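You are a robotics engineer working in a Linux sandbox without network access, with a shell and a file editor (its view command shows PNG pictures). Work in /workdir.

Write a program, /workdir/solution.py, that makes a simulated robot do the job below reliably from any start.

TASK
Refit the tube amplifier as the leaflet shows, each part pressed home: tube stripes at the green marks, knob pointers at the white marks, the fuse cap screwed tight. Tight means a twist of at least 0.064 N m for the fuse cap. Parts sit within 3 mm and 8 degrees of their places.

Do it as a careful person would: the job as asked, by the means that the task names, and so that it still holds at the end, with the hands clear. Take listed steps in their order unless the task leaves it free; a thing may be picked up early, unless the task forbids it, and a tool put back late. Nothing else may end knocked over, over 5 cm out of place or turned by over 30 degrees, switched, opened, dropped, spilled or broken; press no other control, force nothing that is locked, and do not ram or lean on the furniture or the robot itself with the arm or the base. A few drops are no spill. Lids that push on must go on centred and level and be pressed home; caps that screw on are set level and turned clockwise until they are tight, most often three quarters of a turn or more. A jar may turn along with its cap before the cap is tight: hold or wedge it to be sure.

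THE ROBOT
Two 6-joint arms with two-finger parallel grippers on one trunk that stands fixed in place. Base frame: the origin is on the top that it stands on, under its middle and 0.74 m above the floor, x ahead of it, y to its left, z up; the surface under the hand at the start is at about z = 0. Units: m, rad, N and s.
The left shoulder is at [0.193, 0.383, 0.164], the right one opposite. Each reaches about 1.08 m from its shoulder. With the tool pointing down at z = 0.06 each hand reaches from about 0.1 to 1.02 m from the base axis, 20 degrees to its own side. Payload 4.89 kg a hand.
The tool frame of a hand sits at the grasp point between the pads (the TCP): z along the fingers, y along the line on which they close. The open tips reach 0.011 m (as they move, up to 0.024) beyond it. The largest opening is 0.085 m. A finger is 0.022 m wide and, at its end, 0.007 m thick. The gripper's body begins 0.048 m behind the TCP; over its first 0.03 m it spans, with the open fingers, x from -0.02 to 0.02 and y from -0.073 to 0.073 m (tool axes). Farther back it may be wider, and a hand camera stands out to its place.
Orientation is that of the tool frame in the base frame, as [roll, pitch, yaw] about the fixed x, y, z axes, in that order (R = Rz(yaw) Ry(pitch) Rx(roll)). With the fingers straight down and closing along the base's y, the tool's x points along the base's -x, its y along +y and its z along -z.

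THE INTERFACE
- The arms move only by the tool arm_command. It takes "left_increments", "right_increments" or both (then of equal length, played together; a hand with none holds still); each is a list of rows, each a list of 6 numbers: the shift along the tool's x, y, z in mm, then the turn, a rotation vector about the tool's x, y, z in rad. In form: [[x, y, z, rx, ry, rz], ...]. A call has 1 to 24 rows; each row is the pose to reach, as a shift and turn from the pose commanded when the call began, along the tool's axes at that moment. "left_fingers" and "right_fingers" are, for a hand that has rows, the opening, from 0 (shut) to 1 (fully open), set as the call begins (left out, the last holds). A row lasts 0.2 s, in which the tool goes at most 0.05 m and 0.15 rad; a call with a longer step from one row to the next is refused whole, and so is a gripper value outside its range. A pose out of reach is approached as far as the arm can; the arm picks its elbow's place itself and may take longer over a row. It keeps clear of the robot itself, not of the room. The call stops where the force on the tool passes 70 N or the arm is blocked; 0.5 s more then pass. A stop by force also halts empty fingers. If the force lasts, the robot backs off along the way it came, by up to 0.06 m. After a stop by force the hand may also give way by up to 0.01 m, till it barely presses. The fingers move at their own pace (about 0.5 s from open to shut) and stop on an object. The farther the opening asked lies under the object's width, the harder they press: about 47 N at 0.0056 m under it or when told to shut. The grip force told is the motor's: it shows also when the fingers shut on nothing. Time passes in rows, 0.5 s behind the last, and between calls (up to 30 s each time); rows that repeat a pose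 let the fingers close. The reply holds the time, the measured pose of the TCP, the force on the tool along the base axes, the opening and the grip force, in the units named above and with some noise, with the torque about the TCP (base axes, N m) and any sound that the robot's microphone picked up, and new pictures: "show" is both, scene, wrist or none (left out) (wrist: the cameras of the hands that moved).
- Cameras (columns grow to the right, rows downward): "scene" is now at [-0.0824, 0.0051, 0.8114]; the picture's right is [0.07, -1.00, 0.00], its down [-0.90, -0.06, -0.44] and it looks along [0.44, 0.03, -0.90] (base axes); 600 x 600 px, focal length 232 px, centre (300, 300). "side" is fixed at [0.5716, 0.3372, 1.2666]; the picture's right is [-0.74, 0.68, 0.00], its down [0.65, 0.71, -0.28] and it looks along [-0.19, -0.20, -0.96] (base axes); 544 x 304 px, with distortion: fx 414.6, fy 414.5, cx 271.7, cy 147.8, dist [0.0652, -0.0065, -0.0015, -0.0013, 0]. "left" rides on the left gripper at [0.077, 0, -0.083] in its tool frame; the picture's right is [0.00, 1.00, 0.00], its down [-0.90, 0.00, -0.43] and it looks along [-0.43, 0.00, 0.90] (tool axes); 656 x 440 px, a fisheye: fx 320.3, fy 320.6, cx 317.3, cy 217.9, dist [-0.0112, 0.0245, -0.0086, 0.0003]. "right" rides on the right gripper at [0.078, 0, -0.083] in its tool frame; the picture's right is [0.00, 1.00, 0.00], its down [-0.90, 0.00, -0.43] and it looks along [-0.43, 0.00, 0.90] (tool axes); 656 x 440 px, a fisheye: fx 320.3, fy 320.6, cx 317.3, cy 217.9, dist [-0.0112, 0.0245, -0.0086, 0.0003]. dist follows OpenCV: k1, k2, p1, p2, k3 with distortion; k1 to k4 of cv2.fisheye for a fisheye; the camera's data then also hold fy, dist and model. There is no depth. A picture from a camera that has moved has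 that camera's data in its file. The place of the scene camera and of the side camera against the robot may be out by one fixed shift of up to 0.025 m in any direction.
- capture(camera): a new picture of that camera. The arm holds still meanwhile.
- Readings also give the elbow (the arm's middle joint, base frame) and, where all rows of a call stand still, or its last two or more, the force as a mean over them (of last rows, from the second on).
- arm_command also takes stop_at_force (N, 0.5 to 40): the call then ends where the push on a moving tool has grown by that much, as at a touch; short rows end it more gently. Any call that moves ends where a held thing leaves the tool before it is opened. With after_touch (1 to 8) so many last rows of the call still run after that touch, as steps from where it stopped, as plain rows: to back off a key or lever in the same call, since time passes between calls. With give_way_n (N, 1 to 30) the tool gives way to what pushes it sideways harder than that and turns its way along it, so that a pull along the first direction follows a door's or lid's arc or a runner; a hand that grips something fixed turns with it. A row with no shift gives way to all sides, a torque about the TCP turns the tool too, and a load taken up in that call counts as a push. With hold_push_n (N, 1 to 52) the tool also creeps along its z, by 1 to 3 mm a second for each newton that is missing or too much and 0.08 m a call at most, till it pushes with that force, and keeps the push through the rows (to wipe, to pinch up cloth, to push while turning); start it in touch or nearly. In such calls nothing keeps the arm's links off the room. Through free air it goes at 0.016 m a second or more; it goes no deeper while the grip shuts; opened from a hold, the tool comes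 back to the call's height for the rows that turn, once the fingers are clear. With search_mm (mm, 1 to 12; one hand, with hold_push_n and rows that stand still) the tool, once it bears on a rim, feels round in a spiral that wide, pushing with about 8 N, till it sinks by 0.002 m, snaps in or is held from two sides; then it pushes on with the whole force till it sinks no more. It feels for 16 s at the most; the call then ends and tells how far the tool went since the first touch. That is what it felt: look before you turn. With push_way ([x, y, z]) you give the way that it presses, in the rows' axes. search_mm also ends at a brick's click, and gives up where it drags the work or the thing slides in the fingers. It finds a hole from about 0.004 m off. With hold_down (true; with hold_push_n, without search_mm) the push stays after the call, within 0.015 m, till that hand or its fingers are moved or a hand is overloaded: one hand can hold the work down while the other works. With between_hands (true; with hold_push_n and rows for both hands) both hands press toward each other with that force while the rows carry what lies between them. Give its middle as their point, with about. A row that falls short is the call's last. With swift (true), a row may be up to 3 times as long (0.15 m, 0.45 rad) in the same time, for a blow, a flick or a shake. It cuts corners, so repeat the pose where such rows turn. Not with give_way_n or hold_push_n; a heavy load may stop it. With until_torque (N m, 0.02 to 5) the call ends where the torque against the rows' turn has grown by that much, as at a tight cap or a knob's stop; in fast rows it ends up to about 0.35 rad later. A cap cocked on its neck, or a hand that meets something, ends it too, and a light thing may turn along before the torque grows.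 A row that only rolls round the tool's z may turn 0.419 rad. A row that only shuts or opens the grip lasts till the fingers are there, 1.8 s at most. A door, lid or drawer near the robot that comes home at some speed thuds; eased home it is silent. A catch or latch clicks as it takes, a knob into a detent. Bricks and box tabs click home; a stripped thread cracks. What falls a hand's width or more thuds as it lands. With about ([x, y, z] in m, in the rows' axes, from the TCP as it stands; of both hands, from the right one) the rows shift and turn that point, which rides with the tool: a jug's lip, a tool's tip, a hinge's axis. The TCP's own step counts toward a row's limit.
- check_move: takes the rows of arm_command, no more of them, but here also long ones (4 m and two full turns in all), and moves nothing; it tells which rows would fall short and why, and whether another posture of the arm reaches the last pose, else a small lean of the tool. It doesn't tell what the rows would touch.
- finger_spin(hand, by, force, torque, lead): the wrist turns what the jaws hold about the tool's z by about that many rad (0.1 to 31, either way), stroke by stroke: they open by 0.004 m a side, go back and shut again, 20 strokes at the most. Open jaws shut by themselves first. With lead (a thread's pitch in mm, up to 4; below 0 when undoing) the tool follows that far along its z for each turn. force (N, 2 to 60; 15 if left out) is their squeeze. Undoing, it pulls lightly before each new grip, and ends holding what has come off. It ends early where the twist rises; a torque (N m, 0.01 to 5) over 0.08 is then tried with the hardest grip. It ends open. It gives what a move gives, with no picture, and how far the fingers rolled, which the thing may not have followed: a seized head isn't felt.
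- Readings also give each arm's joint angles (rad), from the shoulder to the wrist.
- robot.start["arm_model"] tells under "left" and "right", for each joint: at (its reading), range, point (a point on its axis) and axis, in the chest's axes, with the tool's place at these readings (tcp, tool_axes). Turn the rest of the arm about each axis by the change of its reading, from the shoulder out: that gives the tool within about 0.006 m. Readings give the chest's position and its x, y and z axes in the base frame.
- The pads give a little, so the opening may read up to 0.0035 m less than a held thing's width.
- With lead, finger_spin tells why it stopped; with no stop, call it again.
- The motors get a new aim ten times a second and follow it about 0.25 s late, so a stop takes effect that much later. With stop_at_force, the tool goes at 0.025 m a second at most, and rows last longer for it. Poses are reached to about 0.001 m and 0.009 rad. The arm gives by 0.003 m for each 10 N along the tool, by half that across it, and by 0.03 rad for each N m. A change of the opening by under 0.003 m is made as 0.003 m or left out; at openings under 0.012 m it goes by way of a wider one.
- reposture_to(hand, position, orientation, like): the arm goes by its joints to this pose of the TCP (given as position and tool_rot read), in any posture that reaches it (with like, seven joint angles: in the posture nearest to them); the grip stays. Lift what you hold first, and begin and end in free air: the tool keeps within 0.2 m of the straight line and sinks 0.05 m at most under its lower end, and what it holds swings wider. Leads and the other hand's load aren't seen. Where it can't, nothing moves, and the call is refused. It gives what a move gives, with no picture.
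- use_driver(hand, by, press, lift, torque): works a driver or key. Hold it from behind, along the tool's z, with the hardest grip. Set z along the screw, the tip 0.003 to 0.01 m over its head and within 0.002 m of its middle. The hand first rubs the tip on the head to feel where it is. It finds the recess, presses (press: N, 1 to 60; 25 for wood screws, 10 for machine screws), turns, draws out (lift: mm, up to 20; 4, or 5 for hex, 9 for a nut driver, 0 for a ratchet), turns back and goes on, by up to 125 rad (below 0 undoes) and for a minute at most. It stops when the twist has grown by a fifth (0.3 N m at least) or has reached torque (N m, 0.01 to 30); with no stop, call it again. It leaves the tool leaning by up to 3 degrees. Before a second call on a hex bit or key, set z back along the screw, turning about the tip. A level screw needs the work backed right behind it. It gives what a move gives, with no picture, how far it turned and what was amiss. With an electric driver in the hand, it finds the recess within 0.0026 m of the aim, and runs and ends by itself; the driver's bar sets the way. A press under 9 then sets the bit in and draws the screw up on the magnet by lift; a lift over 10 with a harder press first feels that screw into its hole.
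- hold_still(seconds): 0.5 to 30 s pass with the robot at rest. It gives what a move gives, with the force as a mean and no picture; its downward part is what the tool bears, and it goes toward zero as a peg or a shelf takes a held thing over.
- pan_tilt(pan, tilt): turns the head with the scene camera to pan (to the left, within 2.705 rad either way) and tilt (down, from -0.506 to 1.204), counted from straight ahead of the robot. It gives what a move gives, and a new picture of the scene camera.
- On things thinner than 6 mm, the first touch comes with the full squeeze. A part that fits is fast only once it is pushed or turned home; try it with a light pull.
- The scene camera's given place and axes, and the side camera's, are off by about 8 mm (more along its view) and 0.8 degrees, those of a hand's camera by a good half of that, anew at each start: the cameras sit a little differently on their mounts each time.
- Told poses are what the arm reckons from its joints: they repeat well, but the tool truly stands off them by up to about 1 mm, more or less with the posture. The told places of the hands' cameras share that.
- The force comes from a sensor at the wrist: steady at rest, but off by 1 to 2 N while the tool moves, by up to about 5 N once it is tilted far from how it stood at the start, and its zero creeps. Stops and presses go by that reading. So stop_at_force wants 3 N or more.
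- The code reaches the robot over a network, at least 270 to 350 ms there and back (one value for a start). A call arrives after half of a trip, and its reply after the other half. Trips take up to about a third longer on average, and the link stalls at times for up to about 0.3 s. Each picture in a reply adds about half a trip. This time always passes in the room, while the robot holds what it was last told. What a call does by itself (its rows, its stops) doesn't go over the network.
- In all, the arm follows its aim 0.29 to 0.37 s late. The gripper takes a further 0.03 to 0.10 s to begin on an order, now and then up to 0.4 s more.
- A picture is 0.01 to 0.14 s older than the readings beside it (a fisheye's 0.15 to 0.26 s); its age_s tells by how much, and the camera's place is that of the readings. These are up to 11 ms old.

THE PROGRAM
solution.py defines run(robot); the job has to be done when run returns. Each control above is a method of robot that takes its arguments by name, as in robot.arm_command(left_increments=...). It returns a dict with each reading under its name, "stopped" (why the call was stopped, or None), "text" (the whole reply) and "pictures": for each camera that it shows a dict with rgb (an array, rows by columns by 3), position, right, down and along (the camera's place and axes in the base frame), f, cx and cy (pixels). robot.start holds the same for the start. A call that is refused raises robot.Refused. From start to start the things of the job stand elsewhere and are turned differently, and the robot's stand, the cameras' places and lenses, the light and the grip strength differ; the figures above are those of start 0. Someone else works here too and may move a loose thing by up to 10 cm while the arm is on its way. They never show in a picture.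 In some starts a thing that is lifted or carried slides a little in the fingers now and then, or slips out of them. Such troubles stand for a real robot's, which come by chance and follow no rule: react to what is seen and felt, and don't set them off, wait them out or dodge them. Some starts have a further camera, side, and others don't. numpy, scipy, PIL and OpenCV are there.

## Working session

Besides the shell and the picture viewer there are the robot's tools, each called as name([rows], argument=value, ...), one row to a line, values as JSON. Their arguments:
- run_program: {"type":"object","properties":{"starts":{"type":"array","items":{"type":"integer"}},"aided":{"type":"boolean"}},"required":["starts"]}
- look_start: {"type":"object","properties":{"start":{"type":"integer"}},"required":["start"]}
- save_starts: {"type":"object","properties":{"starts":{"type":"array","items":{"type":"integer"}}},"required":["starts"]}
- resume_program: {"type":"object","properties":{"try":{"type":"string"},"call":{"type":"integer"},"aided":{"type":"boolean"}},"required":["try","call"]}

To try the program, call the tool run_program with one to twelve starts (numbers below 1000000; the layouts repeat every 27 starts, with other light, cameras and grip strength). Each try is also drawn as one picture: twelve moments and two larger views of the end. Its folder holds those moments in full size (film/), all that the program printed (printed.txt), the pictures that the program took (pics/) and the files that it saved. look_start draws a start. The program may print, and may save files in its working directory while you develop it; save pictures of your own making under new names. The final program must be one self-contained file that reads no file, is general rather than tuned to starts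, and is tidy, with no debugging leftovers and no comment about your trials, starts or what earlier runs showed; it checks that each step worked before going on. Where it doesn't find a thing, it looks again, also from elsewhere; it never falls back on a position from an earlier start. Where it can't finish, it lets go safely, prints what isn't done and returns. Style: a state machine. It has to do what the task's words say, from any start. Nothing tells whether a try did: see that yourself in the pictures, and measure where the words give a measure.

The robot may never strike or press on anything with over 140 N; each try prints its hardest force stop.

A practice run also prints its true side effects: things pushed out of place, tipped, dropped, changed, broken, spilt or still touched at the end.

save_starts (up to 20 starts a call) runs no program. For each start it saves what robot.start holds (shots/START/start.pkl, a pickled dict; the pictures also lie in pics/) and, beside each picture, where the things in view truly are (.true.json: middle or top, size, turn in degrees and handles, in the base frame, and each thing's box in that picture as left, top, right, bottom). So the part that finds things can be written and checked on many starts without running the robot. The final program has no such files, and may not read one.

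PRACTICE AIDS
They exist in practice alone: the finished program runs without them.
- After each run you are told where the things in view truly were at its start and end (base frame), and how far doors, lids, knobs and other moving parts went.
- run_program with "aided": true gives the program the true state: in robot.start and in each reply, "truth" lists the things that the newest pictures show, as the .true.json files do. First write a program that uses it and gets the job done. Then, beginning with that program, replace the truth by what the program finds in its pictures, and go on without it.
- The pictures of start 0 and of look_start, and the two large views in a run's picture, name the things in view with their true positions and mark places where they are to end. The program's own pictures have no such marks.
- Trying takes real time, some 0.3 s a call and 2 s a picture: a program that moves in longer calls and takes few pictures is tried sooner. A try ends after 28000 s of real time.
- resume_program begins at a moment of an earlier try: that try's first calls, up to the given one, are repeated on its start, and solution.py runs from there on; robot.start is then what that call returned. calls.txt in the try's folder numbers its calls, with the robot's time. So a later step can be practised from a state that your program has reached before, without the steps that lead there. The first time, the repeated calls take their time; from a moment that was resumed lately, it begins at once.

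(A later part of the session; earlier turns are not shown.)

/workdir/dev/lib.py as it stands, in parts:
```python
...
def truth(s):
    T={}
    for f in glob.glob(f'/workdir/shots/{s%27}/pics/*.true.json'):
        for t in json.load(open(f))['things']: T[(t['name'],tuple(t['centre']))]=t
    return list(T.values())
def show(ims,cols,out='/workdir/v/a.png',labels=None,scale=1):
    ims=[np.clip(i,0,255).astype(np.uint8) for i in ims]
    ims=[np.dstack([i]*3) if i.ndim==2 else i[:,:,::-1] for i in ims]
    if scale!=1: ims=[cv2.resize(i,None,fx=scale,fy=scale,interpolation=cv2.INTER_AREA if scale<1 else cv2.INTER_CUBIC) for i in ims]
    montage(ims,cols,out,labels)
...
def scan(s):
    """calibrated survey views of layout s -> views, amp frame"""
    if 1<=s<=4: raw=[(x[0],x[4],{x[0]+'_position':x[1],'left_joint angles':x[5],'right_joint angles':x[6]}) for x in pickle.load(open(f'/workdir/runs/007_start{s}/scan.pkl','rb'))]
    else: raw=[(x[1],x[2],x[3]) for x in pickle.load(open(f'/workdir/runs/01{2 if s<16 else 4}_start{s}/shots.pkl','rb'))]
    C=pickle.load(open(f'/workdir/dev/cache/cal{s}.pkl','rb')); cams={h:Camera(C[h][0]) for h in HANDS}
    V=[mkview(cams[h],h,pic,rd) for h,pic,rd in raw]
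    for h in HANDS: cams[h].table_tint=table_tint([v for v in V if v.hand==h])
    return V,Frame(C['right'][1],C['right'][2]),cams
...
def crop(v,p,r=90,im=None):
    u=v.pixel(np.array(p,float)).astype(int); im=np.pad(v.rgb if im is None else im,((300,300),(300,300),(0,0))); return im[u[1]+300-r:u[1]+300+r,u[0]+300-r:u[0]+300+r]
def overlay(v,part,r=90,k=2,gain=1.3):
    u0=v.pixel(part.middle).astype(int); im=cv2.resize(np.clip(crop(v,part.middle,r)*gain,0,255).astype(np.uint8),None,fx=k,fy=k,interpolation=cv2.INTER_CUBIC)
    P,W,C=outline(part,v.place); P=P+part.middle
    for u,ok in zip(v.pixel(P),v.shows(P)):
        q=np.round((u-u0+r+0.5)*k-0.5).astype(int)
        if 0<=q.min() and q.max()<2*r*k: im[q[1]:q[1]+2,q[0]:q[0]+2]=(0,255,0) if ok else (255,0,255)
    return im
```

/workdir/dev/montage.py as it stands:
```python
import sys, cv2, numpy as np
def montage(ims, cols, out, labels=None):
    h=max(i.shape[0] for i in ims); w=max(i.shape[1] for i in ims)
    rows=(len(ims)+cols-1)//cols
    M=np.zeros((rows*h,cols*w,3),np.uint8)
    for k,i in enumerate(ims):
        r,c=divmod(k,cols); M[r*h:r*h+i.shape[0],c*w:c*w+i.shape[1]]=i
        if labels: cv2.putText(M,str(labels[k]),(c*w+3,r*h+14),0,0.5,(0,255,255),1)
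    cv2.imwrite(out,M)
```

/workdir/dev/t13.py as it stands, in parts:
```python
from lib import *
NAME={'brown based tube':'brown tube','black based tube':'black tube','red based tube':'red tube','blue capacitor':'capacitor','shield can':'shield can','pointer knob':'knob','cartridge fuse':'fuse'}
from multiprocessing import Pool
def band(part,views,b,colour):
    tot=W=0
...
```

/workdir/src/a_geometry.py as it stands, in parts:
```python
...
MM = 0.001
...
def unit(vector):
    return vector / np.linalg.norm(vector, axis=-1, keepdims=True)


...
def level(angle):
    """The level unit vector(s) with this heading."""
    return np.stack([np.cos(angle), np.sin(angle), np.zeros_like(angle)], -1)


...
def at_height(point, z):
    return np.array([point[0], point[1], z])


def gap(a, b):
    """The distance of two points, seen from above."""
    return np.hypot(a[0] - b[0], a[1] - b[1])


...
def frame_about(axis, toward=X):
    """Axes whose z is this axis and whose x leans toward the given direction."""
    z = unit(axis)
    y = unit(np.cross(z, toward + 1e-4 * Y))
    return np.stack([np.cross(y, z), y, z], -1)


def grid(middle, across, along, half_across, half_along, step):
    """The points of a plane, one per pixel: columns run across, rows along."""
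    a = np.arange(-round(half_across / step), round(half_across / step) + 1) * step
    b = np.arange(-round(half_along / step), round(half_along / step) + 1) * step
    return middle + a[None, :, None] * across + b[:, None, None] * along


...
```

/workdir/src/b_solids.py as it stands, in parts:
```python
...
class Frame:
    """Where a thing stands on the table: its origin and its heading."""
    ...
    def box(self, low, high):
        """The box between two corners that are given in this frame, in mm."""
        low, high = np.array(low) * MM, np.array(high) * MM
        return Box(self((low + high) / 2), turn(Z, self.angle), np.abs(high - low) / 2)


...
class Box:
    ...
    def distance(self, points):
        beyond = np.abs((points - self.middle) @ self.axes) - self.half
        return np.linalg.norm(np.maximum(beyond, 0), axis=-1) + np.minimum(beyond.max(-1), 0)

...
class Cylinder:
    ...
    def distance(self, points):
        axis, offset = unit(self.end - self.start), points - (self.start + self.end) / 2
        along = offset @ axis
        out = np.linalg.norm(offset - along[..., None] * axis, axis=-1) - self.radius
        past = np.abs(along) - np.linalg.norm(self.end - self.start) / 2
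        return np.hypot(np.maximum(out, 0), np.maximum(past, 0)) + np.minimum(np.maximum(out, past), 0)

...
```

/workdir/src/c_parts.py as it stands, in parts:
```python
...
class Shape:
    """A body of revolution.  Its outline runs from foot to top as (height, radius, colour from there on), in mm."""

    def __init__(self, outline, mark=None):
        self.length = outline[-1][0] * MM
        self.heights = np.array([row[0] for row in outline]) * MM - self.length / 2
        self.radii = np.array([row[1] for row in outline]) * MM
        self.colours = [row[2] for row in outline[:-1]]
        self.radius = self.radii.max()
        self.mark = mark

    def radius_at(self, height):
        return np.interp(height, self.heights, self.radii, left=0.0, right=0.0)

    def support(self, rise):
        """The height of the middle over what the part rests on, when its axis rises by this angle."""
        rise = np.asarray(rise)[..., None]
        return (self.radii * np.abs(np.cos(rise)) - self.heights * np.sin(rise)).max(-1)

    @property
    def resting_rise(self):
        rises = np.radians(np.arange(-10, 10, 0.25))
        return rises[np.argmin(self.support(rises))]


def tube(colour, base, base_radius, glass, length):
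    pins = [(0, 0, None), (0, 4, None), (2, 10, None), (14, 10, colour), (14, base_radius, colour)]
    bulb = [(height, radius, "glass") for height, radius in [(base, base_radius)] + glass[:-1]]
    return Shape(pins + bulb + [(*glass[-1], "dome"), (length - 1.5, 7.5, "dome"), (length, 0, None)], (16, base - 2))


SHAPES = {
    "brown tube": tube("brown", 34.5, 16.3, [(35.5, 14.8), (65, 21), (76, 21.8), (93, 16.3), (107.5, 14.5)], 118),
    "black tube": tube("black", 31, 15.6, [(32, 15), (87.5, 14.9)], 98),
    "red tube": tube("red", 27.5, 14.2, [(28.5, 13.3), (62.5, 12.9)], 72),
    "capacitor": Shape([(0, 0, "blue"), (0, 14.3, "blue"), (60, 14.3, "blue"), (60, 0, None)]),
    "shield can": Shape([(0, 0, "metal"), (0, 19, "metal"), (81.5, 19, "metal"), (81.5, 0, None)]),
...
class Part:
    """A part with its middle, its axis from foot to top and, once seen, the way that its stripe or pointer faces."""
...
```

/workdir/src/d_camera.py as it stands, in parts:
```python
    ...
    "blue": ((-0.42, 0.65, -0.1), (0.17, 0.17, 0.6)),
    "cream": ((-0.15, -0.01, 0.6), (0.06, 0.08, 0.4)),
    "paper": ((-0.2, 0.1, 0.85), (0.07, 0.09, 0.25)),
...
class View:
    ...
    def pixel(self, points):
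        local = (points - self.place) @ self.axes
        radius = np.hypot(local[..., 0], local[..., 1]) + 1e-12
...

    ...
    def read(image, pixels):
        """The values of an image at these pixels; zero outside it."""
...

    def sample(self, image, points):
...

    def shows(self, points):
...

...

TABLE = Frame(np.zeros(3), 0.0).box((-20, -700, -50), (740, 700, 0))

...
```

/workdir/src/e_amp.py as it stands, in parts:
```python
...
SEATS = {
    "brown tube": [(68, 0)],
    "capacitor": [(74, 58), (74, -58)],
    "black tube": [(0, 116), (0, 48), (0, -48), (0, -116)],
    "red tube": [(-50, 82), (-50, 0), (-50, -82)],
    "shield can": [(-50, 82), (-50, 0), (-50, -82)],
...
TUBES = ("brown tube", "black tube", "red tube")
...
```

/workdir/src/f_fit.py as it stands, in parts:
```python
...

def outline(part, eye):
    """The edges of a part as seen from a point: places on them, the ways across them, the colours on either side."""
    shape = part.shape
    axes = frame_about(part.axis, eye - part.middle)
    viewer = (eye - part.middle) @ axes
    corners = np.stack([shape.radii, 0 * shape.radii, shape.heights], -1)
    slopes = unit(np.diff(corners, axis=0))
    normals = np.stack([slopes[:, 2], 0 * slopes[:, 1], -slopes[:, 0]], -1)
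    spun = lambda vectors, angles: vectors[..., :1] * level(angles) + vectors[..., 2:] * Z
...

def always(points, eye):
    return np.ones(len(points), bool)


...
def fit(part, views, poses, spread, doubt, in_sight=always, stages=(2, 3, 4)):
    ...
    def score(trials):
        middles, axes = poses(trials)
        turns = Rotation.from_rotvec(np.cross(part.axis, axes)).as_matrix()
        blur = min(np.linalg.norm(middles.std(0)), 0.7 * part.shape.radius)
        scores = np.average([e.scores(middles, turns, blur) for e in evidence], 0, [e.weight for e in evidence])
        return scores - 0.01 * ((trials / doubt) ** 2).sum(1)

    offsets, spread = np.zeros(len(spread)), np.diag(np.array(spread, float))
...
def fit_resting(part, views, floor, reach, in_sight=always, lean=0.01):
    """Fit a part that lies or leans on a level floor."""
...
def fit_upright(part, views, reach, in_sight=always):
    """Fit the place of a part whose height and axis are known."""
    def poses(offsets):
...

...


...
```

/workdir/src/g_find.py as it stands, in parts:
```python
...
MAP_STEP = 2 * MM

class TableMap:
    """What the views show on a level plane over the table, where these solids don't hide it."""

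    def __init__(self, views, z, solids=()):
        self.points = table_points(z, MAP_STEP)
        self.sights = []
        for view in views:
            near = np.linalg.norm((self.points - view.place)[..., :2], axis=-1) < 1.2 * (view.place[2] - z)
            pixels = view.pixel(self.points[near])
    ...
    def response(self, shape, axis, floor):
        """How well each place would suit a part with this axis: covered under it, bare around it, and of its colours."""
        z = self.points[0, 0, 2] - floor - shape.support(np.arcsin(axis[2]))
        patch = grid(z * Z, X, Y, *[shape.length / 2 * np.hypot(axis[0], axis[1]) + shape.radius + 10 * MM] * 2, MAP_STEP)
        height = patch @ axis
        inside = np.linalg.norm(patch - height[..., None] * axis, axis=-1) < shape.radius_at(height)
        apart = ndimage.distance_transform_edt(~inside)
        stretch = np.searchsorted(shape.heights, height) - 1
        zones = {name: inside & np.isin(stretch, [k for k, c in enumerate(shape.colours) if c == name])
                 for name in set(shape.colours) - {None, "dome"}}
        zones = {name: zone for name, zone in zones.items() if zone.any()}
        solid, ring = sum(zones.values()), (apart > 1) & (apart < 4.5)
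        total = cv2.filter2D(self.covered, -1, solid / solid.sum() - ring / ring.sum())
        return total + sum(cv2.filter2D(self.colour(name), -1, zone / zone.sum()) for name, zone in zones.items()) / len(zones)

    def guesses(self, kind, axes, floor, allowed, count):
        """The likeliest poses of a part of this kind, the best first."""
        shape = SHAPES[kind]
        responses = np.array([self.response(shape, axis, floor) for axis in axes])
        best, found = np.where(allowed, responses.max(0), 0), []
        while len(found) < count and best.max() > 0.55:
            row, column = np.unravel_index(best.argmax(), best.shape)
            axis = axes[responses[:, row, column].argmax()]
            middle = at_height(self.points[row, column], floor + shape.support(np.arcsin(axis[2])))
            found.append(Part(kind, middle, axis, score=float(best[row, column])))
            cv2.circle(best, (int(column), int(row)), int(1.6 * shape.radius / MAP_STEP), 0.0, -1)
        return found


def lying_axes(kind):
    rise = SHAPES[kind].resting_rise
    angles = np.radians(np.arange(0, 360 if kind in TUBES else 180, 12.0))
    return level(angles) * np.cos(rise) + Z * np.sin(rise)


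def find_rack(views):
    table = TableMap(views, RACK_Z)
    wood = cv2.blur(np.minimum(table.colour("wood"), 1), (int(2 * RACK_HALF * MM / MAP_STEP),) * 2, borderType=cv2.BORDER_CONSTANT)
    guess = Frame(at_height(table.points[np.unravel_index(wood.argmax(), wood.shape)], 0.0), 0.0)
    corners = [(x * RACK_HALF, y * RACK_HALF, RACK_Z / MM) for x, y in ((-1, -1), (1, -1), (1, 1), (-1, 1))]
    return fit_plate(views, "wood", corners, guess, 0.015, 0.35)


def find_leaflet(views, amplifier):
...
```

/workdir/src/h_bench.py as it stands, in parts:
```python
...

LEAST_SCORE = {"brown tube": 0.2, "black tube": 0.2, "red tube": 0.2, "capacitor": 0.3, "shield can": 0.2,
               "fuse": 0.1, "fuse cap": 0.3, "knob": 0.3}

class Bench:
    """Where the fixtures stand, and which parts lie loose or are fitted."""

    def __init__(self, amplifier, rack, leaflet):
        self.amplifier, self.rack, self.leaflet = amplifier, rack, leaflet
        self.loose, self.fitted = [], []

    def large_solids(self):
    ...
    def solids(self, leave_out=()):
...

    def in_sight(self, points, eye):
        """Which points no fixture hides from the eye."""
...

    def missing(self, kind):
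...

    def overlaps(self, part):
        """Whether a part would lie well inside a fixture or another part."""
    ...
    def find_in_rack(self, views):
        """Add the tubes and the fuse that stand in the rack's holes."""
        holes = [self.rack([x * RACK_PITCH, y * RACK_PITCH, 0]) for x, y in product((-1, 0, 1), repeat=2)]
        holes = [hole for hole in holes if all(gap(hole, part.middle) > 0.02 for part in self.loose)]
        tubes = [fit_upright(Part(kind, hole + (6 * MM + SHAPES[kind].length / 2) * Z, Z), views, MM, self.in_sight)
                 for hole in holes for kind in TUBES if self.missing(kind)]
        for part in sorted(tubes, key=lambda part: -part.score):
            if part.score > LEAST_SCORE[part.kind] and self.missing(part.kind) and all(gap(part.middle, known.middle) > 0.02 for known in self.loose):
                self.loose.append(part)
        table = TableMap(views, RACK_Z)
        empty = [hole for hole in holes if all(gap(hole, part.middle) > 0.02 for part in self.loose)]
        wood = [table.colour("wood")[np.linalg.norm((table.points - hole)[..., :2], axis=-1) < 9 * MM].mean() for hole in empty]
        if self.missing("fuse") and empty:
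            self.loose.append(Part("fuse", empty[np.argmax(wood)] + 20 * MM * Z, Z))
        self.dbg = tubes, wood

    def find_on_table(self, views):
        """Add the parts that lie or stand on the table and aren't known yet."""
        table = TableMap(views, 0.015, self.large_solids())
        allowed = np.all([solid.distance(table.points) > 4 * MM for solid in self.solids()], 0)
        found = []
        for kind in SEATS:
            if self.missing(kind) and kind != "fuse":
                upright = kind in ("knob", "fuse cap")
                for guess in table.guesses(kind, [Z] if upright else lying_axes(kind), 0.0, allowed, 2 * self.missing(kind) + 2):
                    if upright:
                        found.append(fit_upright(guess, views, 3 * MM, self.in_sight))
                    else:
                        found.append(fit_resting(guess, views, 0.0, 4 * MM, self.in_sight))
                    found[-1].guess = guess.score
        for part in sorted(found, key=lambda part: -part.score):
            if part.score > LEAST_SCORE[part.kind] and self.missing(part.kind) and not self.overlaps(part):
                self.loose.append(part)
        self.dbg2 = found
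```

```bash
cd /workdir && export OMP_NUM_THREADS=1 OPENBLAS_NUM_THREADS=1 && python3 - <<'E'
p='/workdir/src/f_fit.py'; s=open(p).read()
a=s.index("def outline(part, eye):"); b=s.index("def always(points, eye):")
new='''def spun(vectors, angles):
    """Vectors of the xz plane, turned about z."""
    return vectors[..., :1] * level(angles) + vectors[..., 2:] * Z


def unhidden(shape, points, viewer):
    """Which points of a shape's skin the shape itself doesn't hide; all in the shape's own axes."""
    towards = points[:, None] + unit(viewer - points)[:, None] * np.arange(4, 60, 4)[:, None] * MM
    return (np.hypot(towards[..., 0], towards[..., 1]) > shape.radius_at(towards[..., 2]) - 1.5 * MM).all(1)


def edges(shape, viewer):
    """The edges of a shape as seen from a point of its xz plane: places, the ways out across them, the colours inside."""
    corners, slopes, normals = shape.corners, shape.slopes, shape.normals
    found = []
    for k, colour in enumerate(shape.colours):
        count = int((shape.heights[k + 1] - shape.heights[k]) / (3 * MM))
        if colour and count:
            stations = np.linspace(corners[k], corners[k + 1], 2 * count + 1)[1::2]
            cosine = (stations[:, 0] - normals[k, 2] / normals[k, 0] * (viewer[2] - stations[:, 2])) / (viewer[0] + 1e-9)
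            stations, angles = stations[np.abs(cosine) < 1], np.arccos(cosine[np.abs(cosine) < 1])
            for side in (angles, -angles):
                found += [(p, n, colour) for p, n in zip(spun(stations, side), spun(normals[k], side))]
        if k and shape.radii[k] > 0:
            before = shape.colours[k - 1]
            angles = np.linspace(0, 2 * np.pi, max(12, int(shape.radii[k] * 2 / MM)), endpoint=False)
            rim = spun(corners[k], angles)
            rays = unit(viewer - rim)
            lower, upper = ((spun(normals[j], angles) * rays).sum(-1) > 0.03 for j in (k - 1, k))
            across = unit(np.cross(level(angles + np.pi / 2), rays))
            for inside, shown, outward in ((before, lower & ~(upper & (before == colour)), slopes[k - 1]), (colour, upper & ~lower, -slopes[k])):
                ways = across * np.sign((across * spun(outward, angles)).sum(-1, keepdims=True))
                found += [(p, n, inside) for p, n in zip(rim[shown], ways[shown]) if inside]
    points, ways, colours = (np.array(column) for column in zip(*found))
    seen = unhidden(shape, points, viewer)
    return points[seen], ways[seen], colours[seen]


def spots(shape, viewer):
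    """Places on the faces of a shape that have its telling colour and are turned to the viewer."""
    angles = np.linspace(0, 2 * np.pi, 12, endpoint=False)
    found = [np.zeros((0, 3))]
    for k in np.flatnonzero(np.array(shape.colours) == shape.telling):
        for share in (0.45, 0.75):
            ring = spun(shape.corners[k] + share * (shape.corners[k + 1] - shape.corners[k]), angles)
            found.append(ring[(spun(shape.normals[k], angles) * unit(viewer - ring)).sum(-1) > 0.25])
    points = np.vstack(found)
    return points[unhidden(shape, points, viewer)]


class Evidence:
    """How well one view bears out poses of a part that lie near its present one."""

    def __init__(self, view, part, in_sight):
        axes = frame_about(part.axis, view.place - part.middle)
        viewer = (view.place - part.middle) @ axes
        visible = lambda local: view.shows(part.middle + local @ axes.T) & in_sight(part.middle + local @ axes.T, view.place)
        points, ways, colours = edges(part.shape, viewer)
        seen, faces = visible(points), spots(part.shape, viewer)
        self.view, self.points, self.colours = view, points[seen] @ axes.T, colours[seen]
        self.telling, self.spots = part.shape.telling, faces[visible(faces)] @ axes.T
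        places = part.middle + self.points
        self.ways = unit(view.pixel(places + 0.1 * MM * ways[seen] @ axes.T) - view.pixel(places))
        self.pixel_size = np.linalg.norm(part.middle - view.place) / view.focal[0]
        self.share = seen.mean()
        self.weight = self.share * (MM / self.pixel_size) ** 2

    def edge_scores(self, middles, turns, blur):
        """Each edge counts for its contrast, and for having the right colour inside and not outside."""
        view = self.view
        pixels = view.pixel(middles[:, None] + self.points @ turns)
        total = 0.0
        for reach in (max(1.0, 0.4 * blur / self.pixel_size), max(2.0, blur / self.pixel_size)):
            inside, outside = pixels - reach * self.ways, pixels + reach * self.ways
            contrast = np.linalg.norm((view.read(view.tint, inside) - view.read(view.tint, outside)) / (0.12, 0.12, 0.4), axis=-1)
            total = total + (contrast / (1 + contrast)).sum(1)
            for colour in set(self.colours):
                image, chosen = view.likeness(colour), self.colours == colour
                total = total + (view.read(image, inside[:, chosen]) - 0.8 * view.read(image, outside[:, chosen])).sum(1)
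        return total / (4 * len(self.points))

    def spot_likeness(self, middles, turns):
        return self.view.sample(self.view.likeness(self.telling), middles[:, None] + self.spots @ turns)


'''
s=s[:a]+new+s[b:]
s=s.replace('''        turns = Rotation.from_rotvec(np.cross(part.axis, axes)).as_matrix()
        blur = min(np.linalg.norm(middles.std(0)), 0.7 * part.shape.radius)
        scores = np.average([e.scores(middles, turns, blur) for e in evidence], 0, [e.weight for e in evidence])
        return scores - 0.01 * ((trials / doubt) ** 2).sum(1)
''','''        turns = Rotation.from_rotvec(np.cross(axes, part.axis)).as_matrix()
        blur = min(np.linalg.norm(middles.std(0)), 0.7 * part.shape.radius)
        edge_score = np.average([e.edge_scores(middles, turns, blur) for e in evidence], 0, [e.weight for e in evidence])
        likeness = np.hstack([e.spot_likeness(middles, turns) for e in evidence])
        spot_score = 0.15 * (likeness - 0.5).sum(1) / (likeness.shape[1] + 1)
        return edge_score + spot_score - 0.01 * ((trials / doubt) ** 2).sum(1)
''')
open(p,'w').write(s)

p='/workdir/src/c_parts.py'; s=open(p).read()
s=s.replace('''    def __init__(self, outline, mark=None):
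        self.length''','''    def __init__(self, telling, outline):
        self.telling = telling
        self.length''').replace('''        self.mark = mark
''','''        self.corners = np.stack([self.radii, 0 * self.radii, self.heights], -1)
        self.slopes = unit(np.diff(self.corners, axis=0))
        self.normals = np.cross(Y, self.slopes)
''')
s=s.replace('''Shape(pins + bulb + [(*glass[-1], "dome"), (length - 1.5, 7.5, "dome"), (length, 0, None)], (16, base - 2))''','''Shape(colour, pins + bulb + [(*glass[-1], "dome"), (length - 1.5, 7.5, "dome"), (length, 0, None)])''')
for k,c in (('capacitor','blue'),('shield can','metal'),('fuse','metal'),('fuse cap','red'),('knob','cream')):
    s=s.replace(f'"{k}": Shape([',f'"{k}": Shape("{c}", [')
s=s.replace('''"""A body of revolution.  Its outline runs from foot to top as (height, radius, colour from there on), in mm."""''','''"""A body of revolution with a colour that tells it from the others.

    Its outline runs from foot to top as (height, radius, colour from there on), in mm."""''')
open(p,'w').write(s)

p='/workdir/src/d_camera.py'; s=open(p).read()
s=s.replace("TABLE = Frame(np.zeros(3), 0.0).box((-20, -700, -50), (740, 700, 0))","TABLE = Frame(np.zeros(3), 0.0).box((-130, -700, -50), (740, 700, 0))")
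s=s.replace('''    "cream":''','''    "deck": ((-0.23, 0.18, 0.1), (0.06, 0.06, 0.35)),
    "cream":''')
open(p,'w').write(s)

p='/workdir/src/g_find.py'; s=open(p).read()
s=s.replace('''        zones = {name: zone for name, zone in zones.items() if zone.any()}
''','''        zones = {name: zone for name, zone in zones.items() if zone.any()}
''')
s=s.replace('''def lying_axes(kind):
    rise = SHAPES[kind].resting_rise
    angles''','''def cap_guesses(views, allowed, count):
    """The likeliest places of a standing fuse cap: a red dot in a black ring."""
    shape = SHAPES["fuse cap"]
    table = TableMap(views, shape.length)
    radius = np.linalg.norm(grid(np.zeros(3), X, Y, 16 * MM, 16 * MM, MAP_STEP), axis=-1) / MM
    dot, ring, around = (zone / zone.sum() for zone in (radius < 4.5, (radius > 6) & (radius < 10), radius > 10))
    response = cv2.filter2D(table.colour("red"), -1, dot - 2 * around) + 0.5 * cv2.filter2D(table.colour("black"), -1, ring)
    return [Part("fuse cap", at_height(table.points[index], shape.length / 2), Z) for index in summits(response * allowed, 0.3, 10, count)]


def lying_axes(kind, rise):
    angles''')
s=s.replace("np.arange(0, 360 if kind in TUBES else 180, 12.0)","np.arange(0, 360 if kind in TUBES or rise else 180, 12.0)")
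a=s.index("        best, found = np.where(allowed"); b=s.index("def cap_guesses")
s=s[:a]+'''        indices = summits(responses.max(0) * allowed, 0.55, 1.6 * shape.radius / MAP_STEP, count)
        return [Part(kind, at_height(self.points[index], floor + shape.support(np.arcsin(axis[2]))), axis)
                for index in indices for axis in [axes[responses[:, index[0], index[1]].argmax()]]]


'''+s[b:]
s=s.replace('''class TableMap:''','''def summits(values, least, apart, count):
    """The indices of the highest summits of a map, so many pixels apart."""
    values, found = values.astype(np.float32), []
    while len(found) < count and values.max() > least:
        found.append(np.unravel_index(values.argmax(), values.shape))
        cv2.circle(values, (int(found[-1][1]), int(found[-1][0])), int(apart), 0.0, -1)
    return found


class TableMap:''')
open(p,'w').write(s)

p='/workdir/src/h_bench.py'; s=open(p).read()
a=s.index("    def find_on_table")
s=s[:a]+'''    def accept(self, candidates):
        """Add the best of these fits, as far as parts of their kinds are missing."""
        self.dbg += candidates
        for part in sorted(candidates, key=lambda part: LEAST_SCORE[part.kind] - part.score):
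            if part.score > LEAST_SCORE[part.kind] and self.missing(part.kind) and not self.overlaps(part):
                self.loose.append(part)

    def find_on_table(self, views):
        """Add the parts that stand, lie or lean on the table and aren't known yet."""
        table = TableMap(views, 0.015, self.large_solids())
        allowed = np.all([solid.distance(table.points) > 4 * MM for solid in self.solids()], 0)
        standing = table.guesses("knob", [Z], 0.0, allowed, 2 * self.missing("knob")) + cap_guesses(views, allowed, 3 * self.missing("fuse cap"))
        lying = [guess for kind in LYING if self.missing(kind)
                 for guess in table.guesses(kind, lying_axes(kind, SHAPES[kind].resting_rise), 0.0, allowed, 2 * self.missing(kind) + 2)]
        self.accept([fit_upright(guess, views, 3 * MM, self.in_sight) for guess in standing]
                    + [fit_resting(guess, views, 0.0, 4 * MM, self.in_sight) for guess in lying])
        if any(map(self.missing, LYING)):
            table = TableMap(views, 0.028, self.large_solids())
            allowed = np.all([solid.distance(table.points) > 4 * MM for solid in self.solids()], 0)
            self.accept([fit_resting(guess, views, 0.0, 5 * MM, self.in_sight, lean=0.2)
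                         for kind in LYING if self.missing(kind) for rise in (-0.7, -0.3, 0.3, 0.7)
                         for guess in table.guesses(kind, lying_axes(kind, rise), 0.0, allowed, 2)])
'''
s=s.replace("self.loose, self.fitted = [], []","self.loose, self.fitted = [], []\n        self.dbg = []")
s=s.replace("        self.dbg = tubes, wood\n","        self.dbg += tubes; self.wood = wood\n")
s=s.replace('''LEAST_SCORE = {"brown tube": 0.2, "black tube": 0.2, "red tube": 0.2, "capacitor": 0.3, "shield can": 0.2,
               "fuse": 0.1, "fuse cap": 0.3, "knob": 0.3}''','''LYING = TUBES + ("capacitor", "shield can")
LEAST_SCORE = {"brown tube": 0.33, "black tube": 0.33, "red tube": 0.35, "capacitor": 0.4, "shield can": 0.33,
               "fuse": 0.1, "fuse cap": 0.3, "knob": 0.35}''').replace("part.score > LEAST_SCORE[part.kind] and self.missing(part.kind) and all(gap","part.score > 0.18 and self.missing(part.kind) and all(gap")
open(p,'w').write(s)

p='/workdir/dev/lib.py'; s=open(p).read()
s=s.replace("    P,W,C=outline(part,v.place); P=P+part.middle","    A=frame_about(part.axis,v.place-part.middle); P=edges(part.shape,(v.place-part.middle)@A)[0]@A.T+part.middle")
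s+='''NAME={'brown based tube':'brown tube','black based tube':'black tube','red based tube':'red tube','blue capacitor':'capacitor','shield can':'shield can','pointer knob':'knob','cartridge fuse':'fuse'}
np.set_printoptions(suppress=True,linewidth=170)
'''
open(p,'w').write(s)
E
cat > dev/t9.py <<'E'
from lib import *
import collections
from multiprocessing import Pool
def one(s):
    V,amp,_=scan(s); t=time.process_time(); b=Bench(amp,find_rack(V)[0],find_leaflet(V,amp)[0]); b.find_in_rack(V); b.find_on_table(V); T=truth(s); out=[]; st=[]
    for o in T:
        k=NAME[o['name']]; c=np.array(o['centre']); m=min([p for p in b.loose if p.kind==k],key=lambda p:gap(p.middle,c),default=None)
        e=np.linalg.norm(m.middle-c)*1000 if m else 999
        if e>3: out.append((k,o['centre'],round(float(e),1),m and round(m.score,2)))
    for p in b.dbg:
        good=any(NAME[o['name']]==p.kind and gap(o['centre'],p.middle)<0.004 for o in T) or (p.kind in('knob','fuse cap') and p in b.loose)
        on=any(gap(o['centre'],p.middle)<0.04 for o in T)
        st.append((p.kind+(' up' if p.axis[2]>0.9 else ''),'good' if good else 'other' if on else 'none',p.score))
    b.dbg=[]; pickle.dump((b.amplifier.__dict__,b.rack.__dict__,b.leaflet.__dict__,[p.__dict__ for p in b.loose]),open(f'cache/bench{s}.pkl','wb'))
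    M={k:b.missing(k) for k in SEATS if b.missing(k)}
    if M or out: print(s,round(time.process_time()-t,1),M,out,flush=True)
    return st
if __name__=='__main__':
    D=collections.defaultdict(list)
    for st in Pool(2).map(one,[int(a) for a in sys.argv[1:]] or range(27),1):
        for k,g,sc in st: D[k,g].append(sc)
    for k in sorted(D): x=np.array(D[k]); print(k,len(x),np.round(np.percentile(x,[0,10,50,90,100]),2))
E
cd dev && time python3 t9.py
```

```text
0 15.9 {'knob': 1} [('shield can', [0.528, -0.452, 0.019], 4.2, 0.56), ('knob', [0.086, -0.162, 0.01], 119.7, 0.6)]
2 25.9 {'black tube': 1, 'knob': 1} [('black tube', [0.416, 0.331, 0.055], 93.3, 0.28), ('red tube', [0.315, 0.149, 0.014], 175.0, 0.66), ('shield can', [0.603, -0.447, 0.019], 127.3, 0.6)]
6 20.7 {} [('shield can', [0.354, -0.433, 0.019], 223.5, 0.47), ('shield can', [0.508, -0.058, 0.019], 189.0, 0.47), ('knob', [0.214, -0.297, 0.01], 3.2, 0.52)]
8 19.1 {} [('shield can', [0.485, -0.33, 0.019], 93.9, 0.47)]
9 21.3 {} [('shield can', [0.078, -0.24, 0.019], 7.9, 0.47)]
10 21.2 {} [('shield can', [0.635, -0.378, 0.019], 148.0, 0.46)]
11 29.1 {'red tube': 1} [('red tube', [0.397, 0.244, 0.033], 166.1, 0.44)]
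12 19.4 {} [('shield can', [0.064, -0.278, 0.019], 344.4, 0.55)]
13 20.4 {} [('shield can', [0.278, -0.276, 0.019], 308.3, 0.52)]
14 20.6 {} [('shield can', [0.532, -0.353, 0.019], 156.5, 0.42), ('shield can', [0.196, -0.382, 0.019], 390.1, 0.38)]
15 18.9 {'knob': 2} [('shield can', [0.244, -0.502, 0.019], 161.1, 0.49), ('knob', [0.175, -0.167, 0.01], 188.8, 0.43)]
16 18.6 {} [('shield can', [0.508, -0.198, 0.019], 3.5, 0.52)]
17 16.0 {} [('capacitor', [0.136, -0.209, 0.015], 3.1, 0.68)]
20 17.2 {} [('shield can', [0.054, -0.165, 0.019], 250.8, 0.51)]
21 19.8 {'knob': 1} [('shield can', [0.304, -0.369, 0.019], 465.9, 0.42), ('shield can', [0.524, -0.097, 0.019], 588.4, 0.42), ('shield can', [0.615, -0.383, 0.019], 742.3, 0.42), ('knob', [0.094, -0.175, 0.01], 76.2, 0.59)]
22 17.7 {'knob': 1} [('knob', [0.1, -0.282, 0.01], 141.4, 0.47)]
25 16.3 {'knob': 1} [('knob', [0.019, -0.291, 0.01], 91.7, 0.45)]
26 20.0 {} [('shield can', [0.162, -0.038, 0.019], 241.3, 0.41)]
('black tube', 'good') 56 [0.46 0.49 0.53 0.56 0.59]
('black tube', 'none') 81 [0.05 0.09 0.29 0.32 0.34]
('black tube', 'other') 37 [0.24 0.28 0.31 0.4  0.46]
('black tube up', 'good') 52 [0.23 0.25 0.28 0.32 0.36]
('black tube up', 'none') 97 [-0.01  0.02  0.04  0.06  0.08]
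('black tube up', 'other') 94 [-0.02  0.    0.14  0.18  0.22]
('brown tube', 'good') 13 [0.49 0.51 0.55 0.61 0.63]
('brown tube', 'none') 21 [0.07 0.09 0.12 0.16 0.27]
('brown tube', 'other') 18 [0.15 0.16 0.18 0.21 0.23]
('brown tube up', 'good') 14 [0.35 0.35 0.38 0.4  0.4 ]
('brown tube up', 'none') 97 [-0.01  0.05  0.07  0.09  0.1 ]
('brown tube up', 'other') 132 [0.   0.02 0.16 0.22 0.27]
('capacitor', 'good') 78 [0.57 0.64 0.75 0.83 0.85]
('capacitor', 'other') 84 [0.37 0.48 0.54 0.63 0.67]
('fuse cap up', 'good') 27 [0.48 0.53 0.58 0.64 0.66]
('fuse cap up', 'none') 30 [0.06 0.07 0.11 0.14 0.22]
('fuse cap up', 'other') 24 [0.17 0.31 0.34 0.36 0.36]
('knob up', 'good') 101 [0.43 0.47 0.52 0.57 0.6 ]
('knob up', 'none') 114 [0.   0.15 0.22 0.34 0.41]
('knob up', 'other') 1 [0.31 0.31 0.31 0.31 0.31]
('red tube', 'good') 26 [0.55 0.58 0.61 0.64 0.66]
('red tube', 'none') 34 [0.   0.05 0.14 0.2  0.32]
('red tube', 'other') 40 [0.19 0.2  0.21 0.23 0.34]
('red tube up', 'good') 54 [0.31 0.36 0.42 0.44 0.47]
('red tube up', 'none') 97 [-0.01  0.05  0.07  0.08  0.11]
('red tube up', 'other') 92 [-0.01 -0.    0.21  0.28  0.33]
('shield can', 'good') 65 [0.42 0.47 0.52 0.56 0.6 ]
('shield can', 'none') 145 [0.19 0.23 0.39 0.42 0.46]
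('shield can', 'other') 6 [0.29 0.3  0.32 0.51 0.56]
real	4m38.430s
user	8m43.814s
sys	0m2.879s
```

```bash
cd /workdir && export OMP_NUM_THREADS=1 OPENBLAS_NUM_THREADS=1 && python3 - <<'E'
p='/workdir/src/g_find.py'; s=open(p).read()
s=s.replace('''def find_rack(views):''','''def find_table(views):
    """Masks of the map: the whole table top, and where it is bare."""
    bare = cv2.blur(np.minimum(TableMap(views, 0.0).colour("table"), 1), (5, 5)) > 0.45
    patches = ndimage.label(cv2.morphologyEx(bare.astype(np.uint8), cv2.MORPH_OPEN, np.ones((15, 15))))[0]
    sizes = np.bincount(patches.ravel())
    large = (patches > 0) & (sizes[patches] > 0.3 * sizes[1:].max())
    top = cv2.fillConvexPoly(np.zeros(bare.shape, np.uint8), cv2.convexHull(cv2.findNonZero(large.astype(np.uint8))), 1)
    return top > 0, bare


def find_rack(views):''')
open(p,'w').write(s)
p='/workdir/src/h_bench.py'; s=open(p).read()
s=s.replace("def __init__(self, amplifier, rack, leaflet):\n        self.amplifier, self.rack, self.leaflet = amplifier, rack, leaflet","def __init__(self, amplifier, rack, leaflet, table):\n        self.amplifier, self.rack, self.leaflet = amplifier, rack, leaflet\n        self.top, self.bare = table")
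s=s.replace("allowed = np.all([solid.distance(table.points) > 4 * MM for solid in self.solids()], 0)","allowed = self.unclaimed(table)")
s=s.replace("    def accept(self",'''    def unclaimed(self, table):
        """The places of a map that lie over the table top and in nothing known."""
        return self.top & np.all([solid.distance(table.points) > 4 * MM for solid in self.solids()], 0)

    def accept(self''')
open(p,'w').write(s)
E
cd dev; sed -i 's/find_leaflet(V,amp)\[0\])/find_leaflet(V,amp)[0],find_table(V))/' t9.py; cat > t14.py <<'E'
from lib import *
ims=[]
for s in (0,2,11,13,21,25):
    V,amp,_=scan(s); top,bare=find_table(V); ims.append((top*100+bare*150).T[::-1,::-1]); r=find_rack(V); print(s,r)
show(ims,3,scale=0.6)
E
python3 t14.py
```

```text
0 (Frame(origin=array([0.32431969, 0.37871941, 0.        ]), angle=np.float64(-0.1360697964707459)), 0.310442715883255)
2 (Frame(origin=array([0.34928437, 0.2657555 , 0.        ]), angle=np.float64(0.0011156364065108913)), 0.37116456031799316)
11 (Frame(origin=array([0.35043436, 0.36559265, 0.        ]), angle=np.float64(-0.00022868133176662126)), 0.4205913245677948)
13 (Frame(origin=array([0.29650567, 0.44417083, 0.        ]), angle=np.float64(-0.1875117850755594)), 0.3649023771286011)
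21 (Frame(origin=array([0.34171305, 0.34856076, 0.        ]), angle=np.float64(-0.0010940310650487113)), 0.4697270095348358)
25 (Frame(origin=array([0.24978342, 0.26442682, 0.        ]), angle=np.float64(0.0024594549569327815)), 0.3373817205429077)
```

View /workdir/v/a.png

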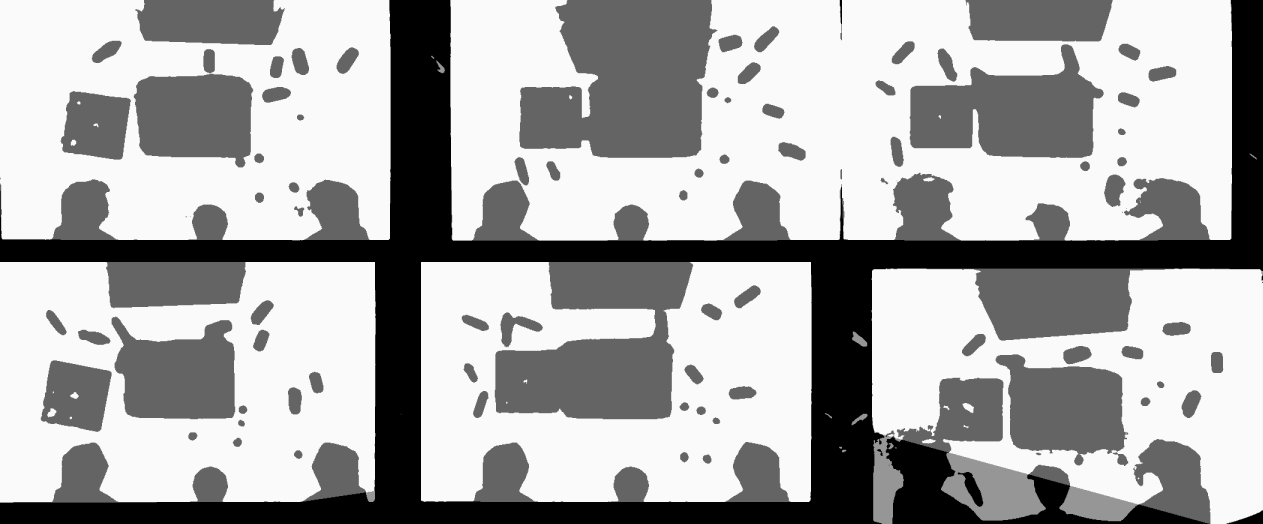

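```bash
cd /workdir && export OMP_NUM_THREADS=1 OPENBLAS_NUM_THREADS=1 && python3 - <<'E'
p='/workdir/src/g_find.py'; s=open(p).read()
s=s.replace('''sizes[patches] > 0.3 * sizes[1:].max())
    top = cv2.fillConvexPoly(np.zeros(bare.shape, np.uint8), cv2.convexHull(cv2.findNonZero(large.astype(np.uint8))), 1)
    return top > 0, bare''','''sizes[patches] > 0.03 * sizes[1:].max())
    corners = cv2.boxPoints(cv2.minAreaRect(cv2.findNonZero(large.astype(np.uint8))))
    return cv2.fillConvexPoly(np.zeros(bare.shape, np.uint8), corners.astype(np.int32), 1) > 0, bare''')
open(p,'w').write(s)
E
cd dev && time python3 t9.py
```

```text
0 16.6 {'knob': 1} [('shield can', [0.528, -0.452, 0.019], 4.2, 0.56), ('knob', [0.086, -0.162, 0.01], 119.7, 0.6)]
2 26.5 {'black tube': 1, 'knob': 1} [('black tube', [0.416, 0.331, 0.055], 93.3, 0.28), ('red tube', [0.315, 0.149, 0.014], 175.0, 0.66)]
6 20.5 {} [('shield can', [0.508, -0.058, 0.019], 189.0, 0.47), ('knob', [0.214, -0.297, 0.01], 3.2, 0.52)]
9 20.4 {} [('shield can', [0.078, -0.24, 0.019], 7.9, 0.47)]
11 28.5 {} [('red tube', [0.397, 0.244, 0.033], 4.5, 0.42)]
12 19.3 {} [('shield can', [0.064, -0.278, 0.019], 344.4, 0.55)]
14 20.9 {} [('shield can', [0.196, -0.382, 0.019], 340.0, 0.49)]
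15 19.1 {'knob': 1} []
16 19.1 {} [('shield can', [0.508, -0.198, 0.019], 3.5, 0.52)]
17 17.2 {} [('capacitor', [0.136, -0.209, 0.015], 3.1, 0.68)]
20 19.5 {} [('shield can', [0.054, -0.165, 0.019], 250.8, 0.51)]
21 21.5 {'knob': 1} [('shield can', [0.615, -0.383, 0.019], 299.6, 0.54), ('knob', [0.094, -0.175, 0.01], 76.2, 0.59)]
25 17.0 {'knob': 1} [('knob', [0.019, -0.291, 0.01], 91.7, 0.45)]
26 21.0 {} [('shield can', [0.162, -0.038, 0.019], 353.7, 0.56)]
('black tube', 'good') 58 [0.37 0.48 0.53 0.56 0.59]
('black tube', 'none') 65 [0.17 0.26 0.29 0.32 0.38]
('black tube', 'other') 51 [0.24 0.27 0.3  0.39 0.46]
('black tube up', 'good') 52 [0.23 0.25 0.28 0.32 0.36]
('black tube up', 'none') 97 [-0.01  0.02  0.04  0.06  0.08]
('black tube up', 'other') 94 [-0.02  0.    0.14  0.18  0.22]
('brown tube', 'good') 13 [0.49 0.51 0.55 0.61 0.63]
('brown tube', 'none') 11 [0.11 0.14 0.16 0.23 0.27]
('brown tube', 'other') 28 [0.14 0.16 0.18 0.23 0.24]
('brown tube up', 'good') 14 [0.35 0.35 0.38 0.4  0.4 ]
('brown tube up', 'none') 97 [-0.01  0.05  0.07  0.09  0.1 ]
('brown tube up', 'other') 132 [0.   0.02 0.16 0.22 0.27]
('capacitor', 'good') 78 [0.57 0.64 0.75 0.83 0.85]
('capacitor', 'other') 84 [0.37 0.48 0.54 0.63 0.67]
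('fuse cap up', 'good') 27 [0.48 0.53 0.58 0.64 0.66]
('fuse cap up', 'none') 21 [0.07 0.08 0.11 0.16 0.22]
('fuse cap up', 'other') 33 [0.17 0.24 0.33 0.36 0.36]
('knob up', 'good') 103 [0.43 0.47 0.52 0.57 0.6 ]
('knob up', 'none') 111 [0.   0.14 0.24 0.34 0.41]
('knob up', 'other') 2 [0.25 0.26 0.28 0.3  0.31]
('red tube', 'good') 28 [0.42 0.56 0.61 0.64 0.66]
('red tube', 'none') 25 [0.   0.09 0.17 0.2  0.32]
('red tube', 'other') 47 [0.16 0.2  0.21 0.23 0.34]
('red tube up', 'good') 54 [0.31 0.36 0.42 0.44 0.47]
('red tube up', 'none') 97 [-0.01  0.05  0.07  0.08  0.11]
('red tube up', 'other') 92 [-0.01 -0.    0.21  0.28  0.33]
('shield can', 'good') 75 [0.42 0.45 0.52 0.56 0.6 ]
('shield can', 'none') 88 [0.27 0.37 0.41 0.43 0.48]
('shield can', 'other') 53 [0.19 0.27 0.3  0.34 0.56]
real	4m42.307s
user	9m1.517s
sys	0m3.159s
```

```bash
cd /workdir/dev && export OMP_NUM_THREADS=1 OPENBLAS_NUM_THREADS=1 && cat >> lib.py <<'E'
def bench(s):
    a,r,l,P=pickle.load(open(f'/workdir/dev/cache/bench{s}.pkl','rb')); b=Bench(Frame(**a),Frame(**r),Frame(**l),(None,None)); b.loose=[Part(**p) for p in P]; return b
def nearest(V,p):
    return min([v for v in V if v.shows(np.array([p],float))[0]],key=lambda v:np.linalg.norm(v.place-p))
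E
cat > t15.py <<'E'
from lib import *
ims=[];L=[]
for s in (0,2,6,12,14,20,21,25,26):
    V,amp,_=scan(s); b=bench(s); T=truth(s)
    for p in b.loose:
        if p.kind not in('knob','fuse cap') and not any(NAME[o['name']]==p.kind and gap(o['centre'],p.middle)<0.01 for o in T):
            v=nearest(V,p.middle); ims.append(overlay(v,p,45,2)); L.append(f'{s} F {p.score:.2f}'); print(s,p.kind,np.round(p.middle*1000))
    for o in T:
        if not any(NAME[o['name']]==p.kind and gap(o['centre'],p.middle)<0.01 for p in b.loose):
            v=nearest(V,o['centre']); ims.append(cv2.resize(np.clip(crop(v,o['centre'],45)*1.3,0,255),None,fx=2,fy=2)); L.append(f'{s} miss')
            k=NAME[o['name']]
            if o['centre'][2]<0.022:
                g=Part(k,np.array(o['centre']),Z if k=='knob' else level(np.radians(o['yaw']))); f=fit_upright(g,V,0.002,b.in_sight) if k=='knob' else fit_resting(g,V,0,0.002,b.in_sight); print('  from truth',s,k,round(f.score,2))
show(ims,8,labels=L)
E
python3 t15.py
```

```text
  from truth 0 knob 0.49
2 red tube [413. 333.  42.]
  from truth 2 red tube 0.2
6 shield can [-65.  77.  19.]
  from truth 6 shield can 0.54
12 shield can [-67.  81.  19.]
  from truth 12 shield can 0.41
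14 fuse [238. 333.  20.]
14 shield can [-66. 643.  19.]
  from truth 14 shield can 0.39
20 shield can [-66.  83.  19.]
  from truth 20 shield can 0.43
21 shield can [-63. 638.  20.]
  from truth 21 shield can 0.46
  from truth 21 knob 0.55
  from truth 25 knob 0.38
26 shield can [-62. 646.  20.]
  from truth 26 shield can 0.44
```

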